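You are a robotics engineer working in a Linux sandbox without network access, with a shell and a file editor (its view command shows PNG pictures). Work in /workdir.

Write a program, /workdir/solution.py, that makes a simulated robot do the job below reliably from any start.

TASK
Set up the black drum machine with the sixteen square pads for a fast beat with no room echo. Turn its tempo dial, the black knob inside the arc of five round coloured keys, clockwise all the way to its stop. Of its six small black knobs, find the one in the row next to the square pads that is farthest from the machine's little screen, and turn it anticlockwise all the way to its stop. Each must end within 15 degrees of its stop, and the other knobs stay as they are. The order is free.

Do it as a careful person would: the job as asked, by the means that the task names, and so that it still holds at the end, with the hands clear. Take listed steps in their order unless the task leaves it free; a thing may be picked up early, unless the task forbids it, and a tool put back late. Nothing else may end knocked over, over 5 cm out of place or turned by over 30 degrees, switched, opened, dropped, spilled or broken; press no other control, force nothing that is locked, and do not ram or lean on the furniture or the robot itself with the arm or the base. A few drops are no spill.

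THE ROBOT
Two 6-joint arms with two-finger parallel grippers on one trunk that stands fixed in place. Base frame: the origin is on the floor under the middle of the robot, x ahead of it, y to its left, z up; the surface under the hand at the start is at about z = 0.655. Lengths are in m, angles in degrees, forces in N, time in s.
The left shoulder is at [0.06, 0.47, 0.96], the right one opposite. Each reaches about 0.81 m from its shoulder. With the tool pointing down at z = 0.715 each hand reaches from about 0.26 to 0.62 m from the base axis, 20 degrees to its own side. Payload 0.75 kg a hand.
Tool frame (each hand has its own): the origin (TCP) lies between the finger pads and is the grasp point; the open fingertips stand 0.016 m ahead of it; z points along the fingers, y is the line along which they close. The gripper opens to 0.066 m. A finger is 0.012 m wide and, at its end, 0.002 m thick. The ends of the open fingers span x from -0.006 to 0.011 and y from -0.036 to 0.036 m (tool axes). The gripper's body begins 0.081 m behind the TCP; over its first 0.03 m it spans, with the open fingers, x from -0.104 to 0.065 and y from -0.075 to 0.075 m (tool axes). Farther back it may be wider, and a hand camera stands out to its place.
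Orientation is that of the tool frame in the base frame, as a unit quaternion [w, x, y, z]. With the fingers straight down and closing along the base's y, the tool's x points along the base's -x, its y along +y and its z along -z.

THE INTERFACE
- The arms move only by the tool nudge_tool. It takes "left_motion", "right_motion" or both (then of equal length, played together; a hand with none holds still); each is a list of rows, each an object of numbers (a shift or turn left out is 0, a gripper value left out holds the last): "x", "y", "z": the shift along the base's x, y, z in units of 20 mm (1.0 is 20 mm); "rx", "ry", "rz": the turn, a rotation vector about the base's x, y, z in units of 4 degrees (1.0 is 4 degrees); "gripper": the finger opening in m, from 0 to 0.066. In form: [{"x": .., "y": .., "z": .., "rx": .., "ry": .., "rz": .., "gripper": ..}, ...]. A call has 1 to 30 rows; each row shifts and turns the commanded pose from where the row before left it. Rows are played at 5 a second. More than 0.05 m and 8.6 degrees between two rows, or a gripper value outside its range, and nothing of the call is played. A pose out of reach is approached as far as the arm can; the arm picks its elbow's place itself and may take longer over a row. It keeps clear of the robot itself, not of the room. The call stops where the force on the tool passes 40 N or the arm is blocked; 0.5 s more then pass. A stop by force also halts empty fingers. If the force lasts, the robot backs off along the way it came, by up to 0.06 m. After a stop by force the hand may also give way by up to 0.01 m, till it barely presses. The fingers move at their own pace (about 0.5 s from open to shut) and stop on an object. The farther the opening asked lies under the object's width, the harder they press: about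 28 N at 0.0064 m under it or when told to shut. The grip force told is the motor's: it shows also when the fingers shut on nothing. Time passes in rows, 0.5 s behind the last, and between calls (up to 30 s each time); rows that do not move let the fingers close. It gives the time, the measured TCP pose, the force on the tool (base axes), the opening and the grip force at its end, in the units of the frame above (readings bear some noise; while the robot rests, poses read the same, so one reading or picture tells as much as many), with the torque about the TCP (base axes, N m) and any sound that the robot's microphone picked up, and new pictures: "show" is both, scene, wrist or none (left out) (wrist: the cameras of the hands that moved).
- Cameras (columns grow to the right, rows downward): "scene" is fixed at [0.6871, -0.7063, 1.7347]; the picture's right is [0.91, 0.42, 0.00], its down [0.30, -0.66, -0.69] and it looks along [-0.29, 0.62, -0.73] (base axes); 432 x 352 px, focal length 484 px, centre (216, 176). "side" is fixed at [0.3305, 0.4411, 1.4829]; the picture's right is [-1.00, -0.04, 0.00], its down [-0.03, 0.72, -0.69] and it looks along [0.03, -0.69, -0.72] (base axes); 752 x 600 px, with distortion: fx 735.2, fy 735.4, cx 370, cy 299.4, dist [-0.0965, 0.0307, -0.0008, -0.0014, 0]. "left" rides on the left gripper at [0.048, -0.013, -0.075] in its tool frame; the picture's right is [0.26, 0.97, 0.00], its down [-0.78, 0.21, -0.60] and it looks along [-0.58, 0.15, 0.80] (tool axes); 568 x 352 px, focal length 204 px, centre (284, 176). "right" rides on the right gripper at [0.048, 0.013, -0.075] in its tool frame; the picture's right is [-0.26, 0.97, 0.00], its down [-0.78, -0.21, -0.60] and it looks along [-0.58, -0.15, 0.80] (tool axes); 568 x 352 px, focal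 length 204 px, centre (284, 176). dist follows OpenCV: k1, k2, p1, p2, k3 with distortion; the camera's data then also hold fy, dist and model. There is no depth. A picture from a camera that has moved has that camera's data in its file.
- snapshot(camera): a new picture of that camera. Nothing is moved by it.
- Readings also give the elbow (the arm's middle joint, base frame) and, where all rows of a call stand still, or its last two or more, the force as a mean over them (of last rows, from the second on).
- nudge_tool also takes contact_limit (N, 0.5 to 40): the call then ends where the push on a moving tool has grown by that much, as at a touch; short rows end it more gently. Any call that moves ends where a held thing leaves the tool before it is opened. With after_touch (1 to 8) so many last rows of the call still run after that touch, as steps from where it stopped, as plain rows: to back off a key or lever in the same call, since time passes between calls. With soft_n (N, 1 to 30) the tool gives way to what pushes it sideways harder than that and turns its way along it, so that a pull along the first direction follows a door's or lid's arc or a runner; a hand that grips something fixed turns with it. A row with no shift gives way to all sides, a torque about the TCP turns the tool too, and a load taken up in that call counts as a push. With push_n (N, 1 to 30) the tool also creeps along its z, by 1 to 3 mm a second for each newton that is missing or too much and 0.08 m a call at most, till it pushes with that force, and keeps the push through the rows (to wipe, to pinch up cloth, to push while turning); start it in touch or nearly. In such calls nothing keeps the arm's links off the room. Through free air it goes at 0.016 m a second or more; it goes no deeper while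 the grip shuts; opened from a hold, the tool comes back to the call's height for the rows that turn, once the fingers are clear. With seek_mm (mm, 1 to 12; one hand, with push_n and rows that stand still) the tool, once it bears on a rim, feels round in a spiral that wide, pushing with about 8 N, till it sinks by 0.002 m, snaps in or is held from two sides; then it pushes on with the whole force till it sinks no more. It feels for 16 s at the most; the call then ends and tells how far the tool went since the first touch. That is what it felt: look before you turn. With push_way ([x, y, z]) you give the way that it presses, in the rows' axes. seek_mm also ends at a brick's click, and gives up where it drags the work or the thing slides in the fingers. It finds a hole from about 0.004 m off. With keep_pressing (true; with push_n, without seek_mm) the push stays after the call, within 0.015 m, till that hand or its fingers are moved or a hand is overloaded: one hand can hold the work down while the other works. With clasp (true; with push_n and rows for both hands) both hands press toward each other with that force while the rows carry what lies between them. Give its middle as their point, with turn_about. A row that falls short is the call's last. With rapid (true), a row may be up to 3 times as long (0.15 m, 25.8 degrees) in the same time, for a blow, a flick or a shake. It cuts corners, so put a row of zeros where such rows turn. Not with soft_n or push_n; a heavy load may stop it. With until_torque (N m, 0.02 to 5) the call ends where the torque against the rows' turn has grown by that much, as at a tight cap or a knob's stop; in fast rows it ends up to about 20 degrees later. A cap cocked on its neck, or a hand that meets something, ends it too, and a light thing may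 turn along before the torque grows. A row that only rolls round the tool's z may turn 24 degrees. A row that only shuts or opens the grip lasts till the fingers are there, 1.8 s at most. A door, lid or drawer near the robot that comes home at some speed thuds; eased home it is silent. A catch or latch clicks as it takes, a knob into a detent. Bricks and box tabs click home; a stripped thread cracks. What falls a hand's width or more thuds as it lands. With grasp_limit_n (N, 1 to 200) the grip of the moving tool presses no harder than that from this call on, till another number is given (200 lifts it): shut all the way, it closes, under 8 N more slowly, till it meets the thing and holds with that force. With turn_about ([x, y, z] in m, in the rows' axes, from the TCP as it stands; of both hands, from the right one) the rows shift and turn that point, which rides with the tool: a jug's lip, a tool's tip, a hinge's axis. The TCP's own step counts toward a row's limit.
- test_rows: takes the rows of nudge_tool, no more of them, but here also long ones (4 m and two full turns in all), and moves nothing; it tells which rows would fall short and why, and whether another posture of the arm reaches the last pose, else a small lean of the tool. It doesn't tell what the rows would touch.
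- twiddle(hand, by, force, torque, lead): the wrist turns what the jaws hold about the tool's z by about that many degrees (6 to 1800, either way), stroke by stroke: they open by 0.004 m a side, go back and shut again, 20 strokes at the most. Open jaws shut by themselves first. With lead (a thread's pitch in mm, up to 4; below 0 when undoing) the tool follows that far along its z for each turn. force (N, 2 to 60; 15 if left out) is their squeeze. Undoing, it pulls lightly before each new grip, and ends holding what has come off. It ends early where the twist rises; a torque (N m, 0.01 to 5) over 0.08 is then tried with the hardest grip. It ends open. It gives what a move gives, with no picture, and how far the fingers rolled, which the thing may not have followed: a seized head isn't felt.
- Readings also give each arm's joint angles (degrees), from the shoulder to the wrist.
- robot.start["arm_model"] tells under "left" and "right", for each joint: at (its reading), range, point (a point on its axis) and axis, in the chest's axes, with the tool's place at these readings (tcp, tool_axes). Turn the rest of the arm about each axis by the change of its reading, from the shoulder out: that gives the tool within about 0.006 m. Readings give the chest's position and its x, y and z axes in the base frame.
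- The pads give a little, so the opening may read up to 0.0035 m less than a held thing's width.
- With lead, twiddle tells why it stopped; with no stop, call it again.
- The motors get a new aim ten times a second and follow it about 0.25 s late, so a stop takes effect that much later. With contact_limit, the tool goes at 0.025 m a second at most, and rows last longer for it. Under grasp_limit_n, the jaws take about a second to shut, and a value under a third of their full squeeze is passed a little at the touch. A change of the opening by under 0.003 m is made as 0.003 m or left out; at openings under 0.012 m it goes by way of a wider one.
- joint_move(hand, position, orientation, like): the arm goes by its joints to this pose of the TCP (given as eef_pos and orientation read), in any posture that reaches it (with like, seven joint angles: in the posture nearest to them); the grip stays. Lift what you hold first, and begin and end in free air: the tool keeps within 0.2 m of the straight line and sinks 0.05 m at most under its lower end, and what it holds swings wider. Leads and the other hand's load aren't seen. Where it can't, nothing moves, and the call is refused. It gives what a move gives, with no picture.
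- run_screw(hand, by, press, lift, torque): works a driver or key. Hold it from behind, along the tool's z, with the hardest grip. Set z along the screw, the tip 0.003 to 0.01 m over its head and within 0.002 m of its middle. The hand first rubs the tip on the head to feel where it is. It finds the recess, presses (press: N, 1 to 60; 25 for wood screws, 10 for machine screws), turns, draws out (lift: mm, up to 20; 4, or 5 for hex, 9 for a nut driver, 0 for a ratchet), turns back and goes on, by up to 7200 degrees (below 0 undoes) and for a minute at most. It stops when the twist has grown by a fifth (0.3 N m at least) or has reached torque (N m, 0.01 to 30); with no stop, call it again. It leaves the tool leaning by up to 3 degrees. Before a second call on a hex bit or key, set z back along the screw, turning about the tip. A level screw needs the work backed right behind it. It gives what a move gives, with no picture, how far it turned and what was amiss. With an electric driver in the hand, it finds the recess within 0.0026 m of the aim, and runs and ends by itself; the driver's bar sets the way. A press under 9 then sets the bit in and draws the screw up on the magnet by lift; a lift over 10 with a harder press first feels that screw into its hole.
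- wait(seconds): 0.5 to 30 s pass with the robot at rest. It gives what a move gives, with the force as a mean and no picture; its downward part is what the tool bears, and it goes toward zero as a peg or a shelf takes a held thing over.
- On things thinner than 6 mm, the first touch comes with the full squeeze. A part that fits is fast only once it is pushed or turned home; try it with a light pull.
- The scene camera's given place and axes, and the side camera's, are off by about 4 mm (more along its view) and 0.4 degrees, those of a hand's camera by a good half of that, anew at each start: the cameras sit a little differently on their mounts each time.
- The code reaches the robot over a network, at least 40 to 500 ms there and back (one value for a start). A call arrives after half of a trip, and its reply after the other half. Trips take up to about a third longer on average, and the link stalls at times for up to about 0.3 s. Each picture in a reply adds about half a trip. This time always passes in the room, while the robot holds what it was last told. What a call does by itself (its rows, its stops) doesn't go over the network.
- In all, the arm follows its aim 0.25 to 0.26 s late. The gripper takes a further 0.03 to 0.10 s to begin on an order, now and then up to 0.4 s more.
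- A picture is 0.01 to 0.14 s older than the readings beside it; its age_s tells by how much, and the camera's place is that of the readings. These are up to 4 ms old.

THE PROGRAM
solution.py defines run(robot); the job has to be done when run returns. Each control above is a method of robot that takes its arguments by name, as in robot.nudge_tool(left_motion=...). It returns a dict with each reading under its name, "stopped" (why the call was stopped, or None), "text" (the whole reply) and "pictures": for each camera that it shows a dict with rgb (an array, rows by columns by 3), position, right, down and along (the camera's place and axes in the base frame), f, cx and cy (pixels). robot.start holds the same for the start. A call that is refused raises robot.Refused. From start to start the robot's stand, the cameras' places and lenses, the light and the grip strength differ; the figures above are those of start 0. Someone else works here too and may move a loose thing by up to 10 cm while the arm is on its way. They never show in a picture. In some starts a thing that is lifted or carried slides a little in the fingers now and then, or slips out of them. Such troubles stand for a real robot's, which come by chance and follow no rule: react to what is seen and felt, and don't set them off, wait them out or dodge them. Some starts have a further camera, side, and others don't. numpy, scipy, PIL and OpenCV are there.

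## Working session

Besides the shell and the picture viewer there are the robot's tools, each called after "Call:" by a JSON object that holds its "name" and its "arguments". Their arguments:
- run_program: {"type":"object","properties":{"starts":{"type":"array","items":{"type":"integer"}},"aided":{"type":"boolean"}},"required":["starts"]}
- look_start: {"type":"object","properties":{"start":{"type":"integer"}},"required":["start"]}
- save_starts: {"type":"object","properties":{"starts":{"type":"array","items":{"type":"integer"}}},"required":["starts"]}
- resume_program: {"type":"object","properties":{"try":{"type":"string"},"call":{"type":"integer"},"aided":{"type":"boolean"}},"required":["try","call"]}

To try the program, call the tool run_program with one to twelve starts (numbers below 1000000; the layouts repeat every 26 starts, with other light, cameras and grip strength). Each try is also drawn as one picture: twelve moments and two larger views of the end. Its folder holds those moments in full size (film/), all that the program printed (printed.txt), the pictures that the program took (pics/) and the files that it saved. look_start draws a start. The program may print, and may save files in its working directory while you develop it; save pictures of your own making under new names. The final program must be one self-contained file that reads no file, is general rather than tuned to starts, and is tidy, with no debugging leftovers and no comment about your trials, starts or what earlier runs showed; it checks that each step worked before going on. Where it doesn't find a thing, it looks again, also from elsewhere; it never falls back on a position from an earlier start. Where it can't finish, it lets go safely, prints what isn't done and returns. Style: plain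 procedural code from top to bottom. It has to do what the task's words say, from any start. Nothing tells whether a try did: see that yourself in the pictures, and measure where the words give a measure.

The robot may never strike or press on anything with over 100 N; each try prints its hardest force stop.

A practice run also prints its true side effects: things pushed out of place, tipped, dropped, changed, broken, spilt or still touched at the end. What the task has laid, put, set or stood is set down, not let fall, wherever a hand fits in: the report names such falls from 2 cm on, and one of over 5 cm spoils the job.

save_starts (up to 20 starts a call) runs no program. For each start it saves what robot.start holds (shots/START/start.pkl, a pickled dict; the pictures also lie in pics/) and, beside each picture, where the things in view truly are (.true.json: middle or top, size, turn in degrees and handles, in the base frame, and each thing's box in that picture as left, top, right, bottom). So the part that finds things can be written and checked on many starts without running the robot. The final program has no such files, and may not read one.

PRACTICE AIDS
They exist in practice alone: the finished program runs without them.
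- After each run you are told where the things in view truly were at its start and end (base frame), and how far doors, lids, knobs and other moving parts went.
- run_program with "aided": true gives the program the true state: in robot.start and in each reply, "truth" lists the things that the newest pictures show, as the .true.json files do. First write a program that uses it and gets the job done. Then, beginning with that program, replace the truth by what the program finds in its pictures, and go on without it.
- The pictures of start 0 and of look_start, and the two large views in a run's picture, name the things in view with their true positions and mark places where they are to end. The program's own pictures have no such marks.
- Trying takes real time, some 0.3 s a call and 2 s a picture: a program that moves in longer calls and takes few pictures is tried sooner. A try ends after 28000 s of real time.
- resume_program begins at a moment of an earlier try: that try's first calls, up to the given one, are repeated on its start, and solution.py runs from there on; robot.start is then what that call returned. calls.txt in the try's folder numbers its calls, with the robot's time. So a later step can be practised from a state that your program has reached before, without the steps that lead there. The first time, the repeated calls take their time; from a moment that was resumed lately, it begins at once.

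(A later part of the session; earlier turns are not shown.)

```bash
cd /workdir && cmp solution.py dev/main.py && echo same && python -m py_compile solution.py && wc -l solution.py && grep -nE "open\(|truth|imwrite|pickle|np\.save|np\.load" solution.py; ls -d runs/014_*; ls runs/014_start52012; for d in runs/014_*; do echo "== $d"; cat $d/printed.txt; done
```

```text
same
645 solution.py
runs/014_start1041
runs/014_start10410
runs/014_start130014
runs/014_start260009
runs/014_start26006
runs/014_start2603
runs/014_start520021
runs/014_start52012
runs/014_start5207
runs/014_start780004
runs/014_start78017
runs/014_start7802
calls.txt
film
film.png
pics
printed.txt
solution.py
== runs/014_start1041
The tempo dial is at its stop: its pointer reads 0.4 degrees from it.
The room knob is at its stop: its pointer reads 0.2 degrees from it.
== runs/014_start10410
The tempo dial is at its stop: its pointer reads 0.2 degrees from it.
The room knob is at its stop: its pointer reads 0.5 degrees from it.
== runs/014_start130014
The tempo dial is at its stop: its pointer reads 0.2 degrees from it.
The room knob is at its stop: its pointer reads 1.2 degrees from it.
== runs/014_start260009
The tempo dial is at its stop: its pointer reads 0.1 degrees from it.
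The room knob is at its stop: its pointer reads 0.2 degrees from it.
== runs/014_start26006
The tempo dial is at its stop: its pointer reads 0.2 degrees from it.
The room knob is at its stop: its pointer reads 0.2 degrees from it.
== runs/014_start2603
The tempo dial is at its stop: its pointer reads 0.2 degrees from it.
The room knob is at its stop: its pointer reads 0.2 degrees from it.
== runs/014_start520021
The tempo dial is at its stop: its pointer reads 0.0 degrees from it.
The room knob is at its stop: its pointer reads 0.3 degrees from it.
== runs/014_start52012
The tempo dial is at its stop: its pointer reads 0.6 degrees from it.
The room knob is at its stop: its pointer reads 4.6 degrees from it.
== runs/014_start5207
The tempo dial is at its stop: its pointer reads 0.4 degrees from it.
The room knob is at its stop: its pointer reads 0.6 degrees from it.
== runs/014_start780004
The tempo dial is at its stop: its pointer reads 0.0 degrees from it.
The room knob is at its stop: its pointer reads 0.9 degrees from it.
== runs/014_start78017
The tempo dial is at its stop: its pointer reads 0.6 degrees from it.
The room knob is at its stop: its pointer reads 0.2 degrees from it.
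== runs/014_start7802
The tempo dial is at its stop: its pointer reads 0.3 degrees from it.
The room knob is at its stop: its pointer reads 0.6 degrees from it.
```

View /workdir/runs/014_start52012/film.png

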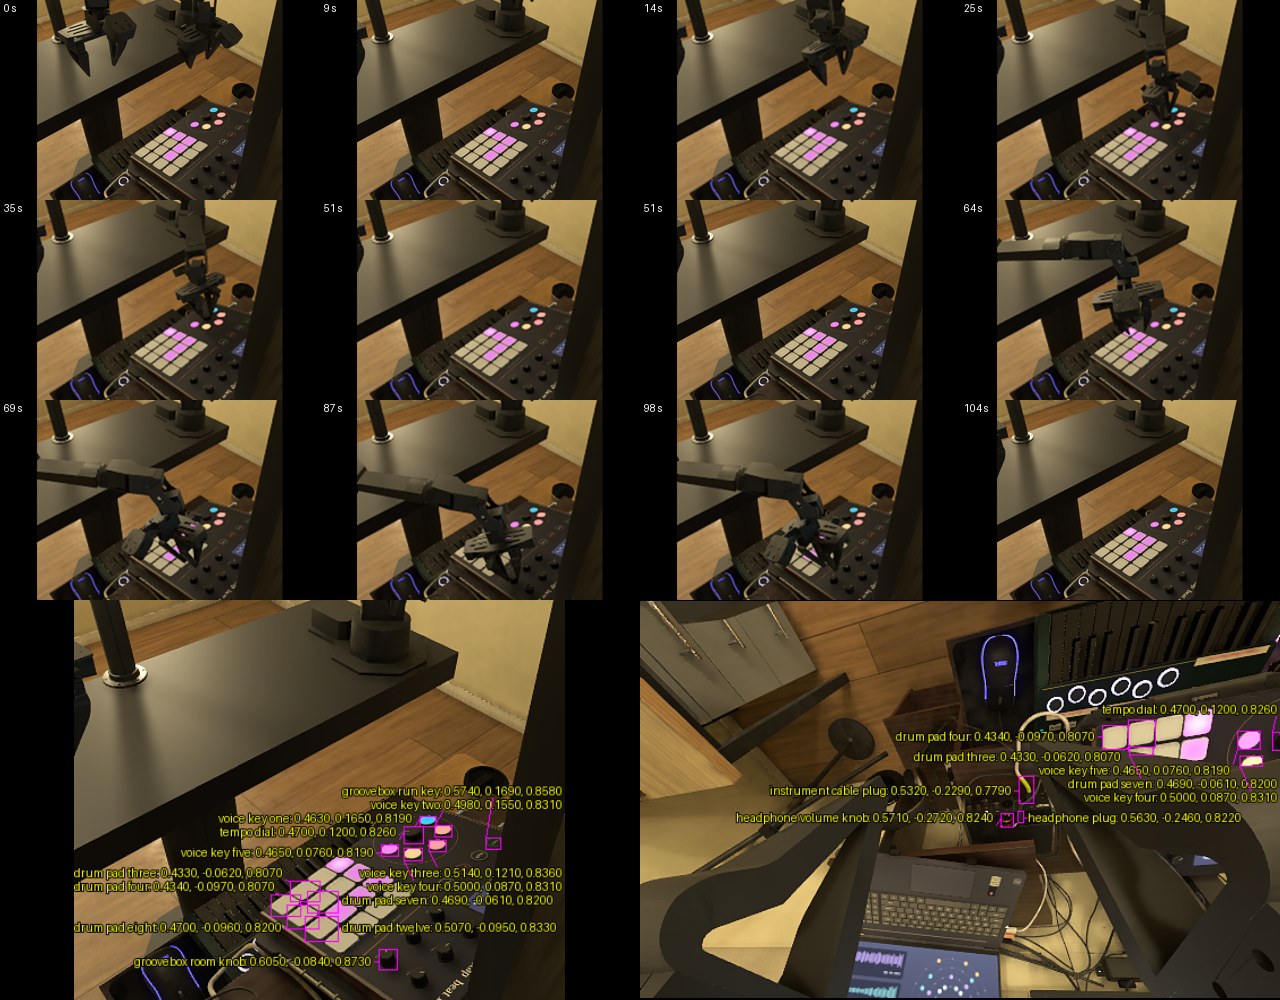

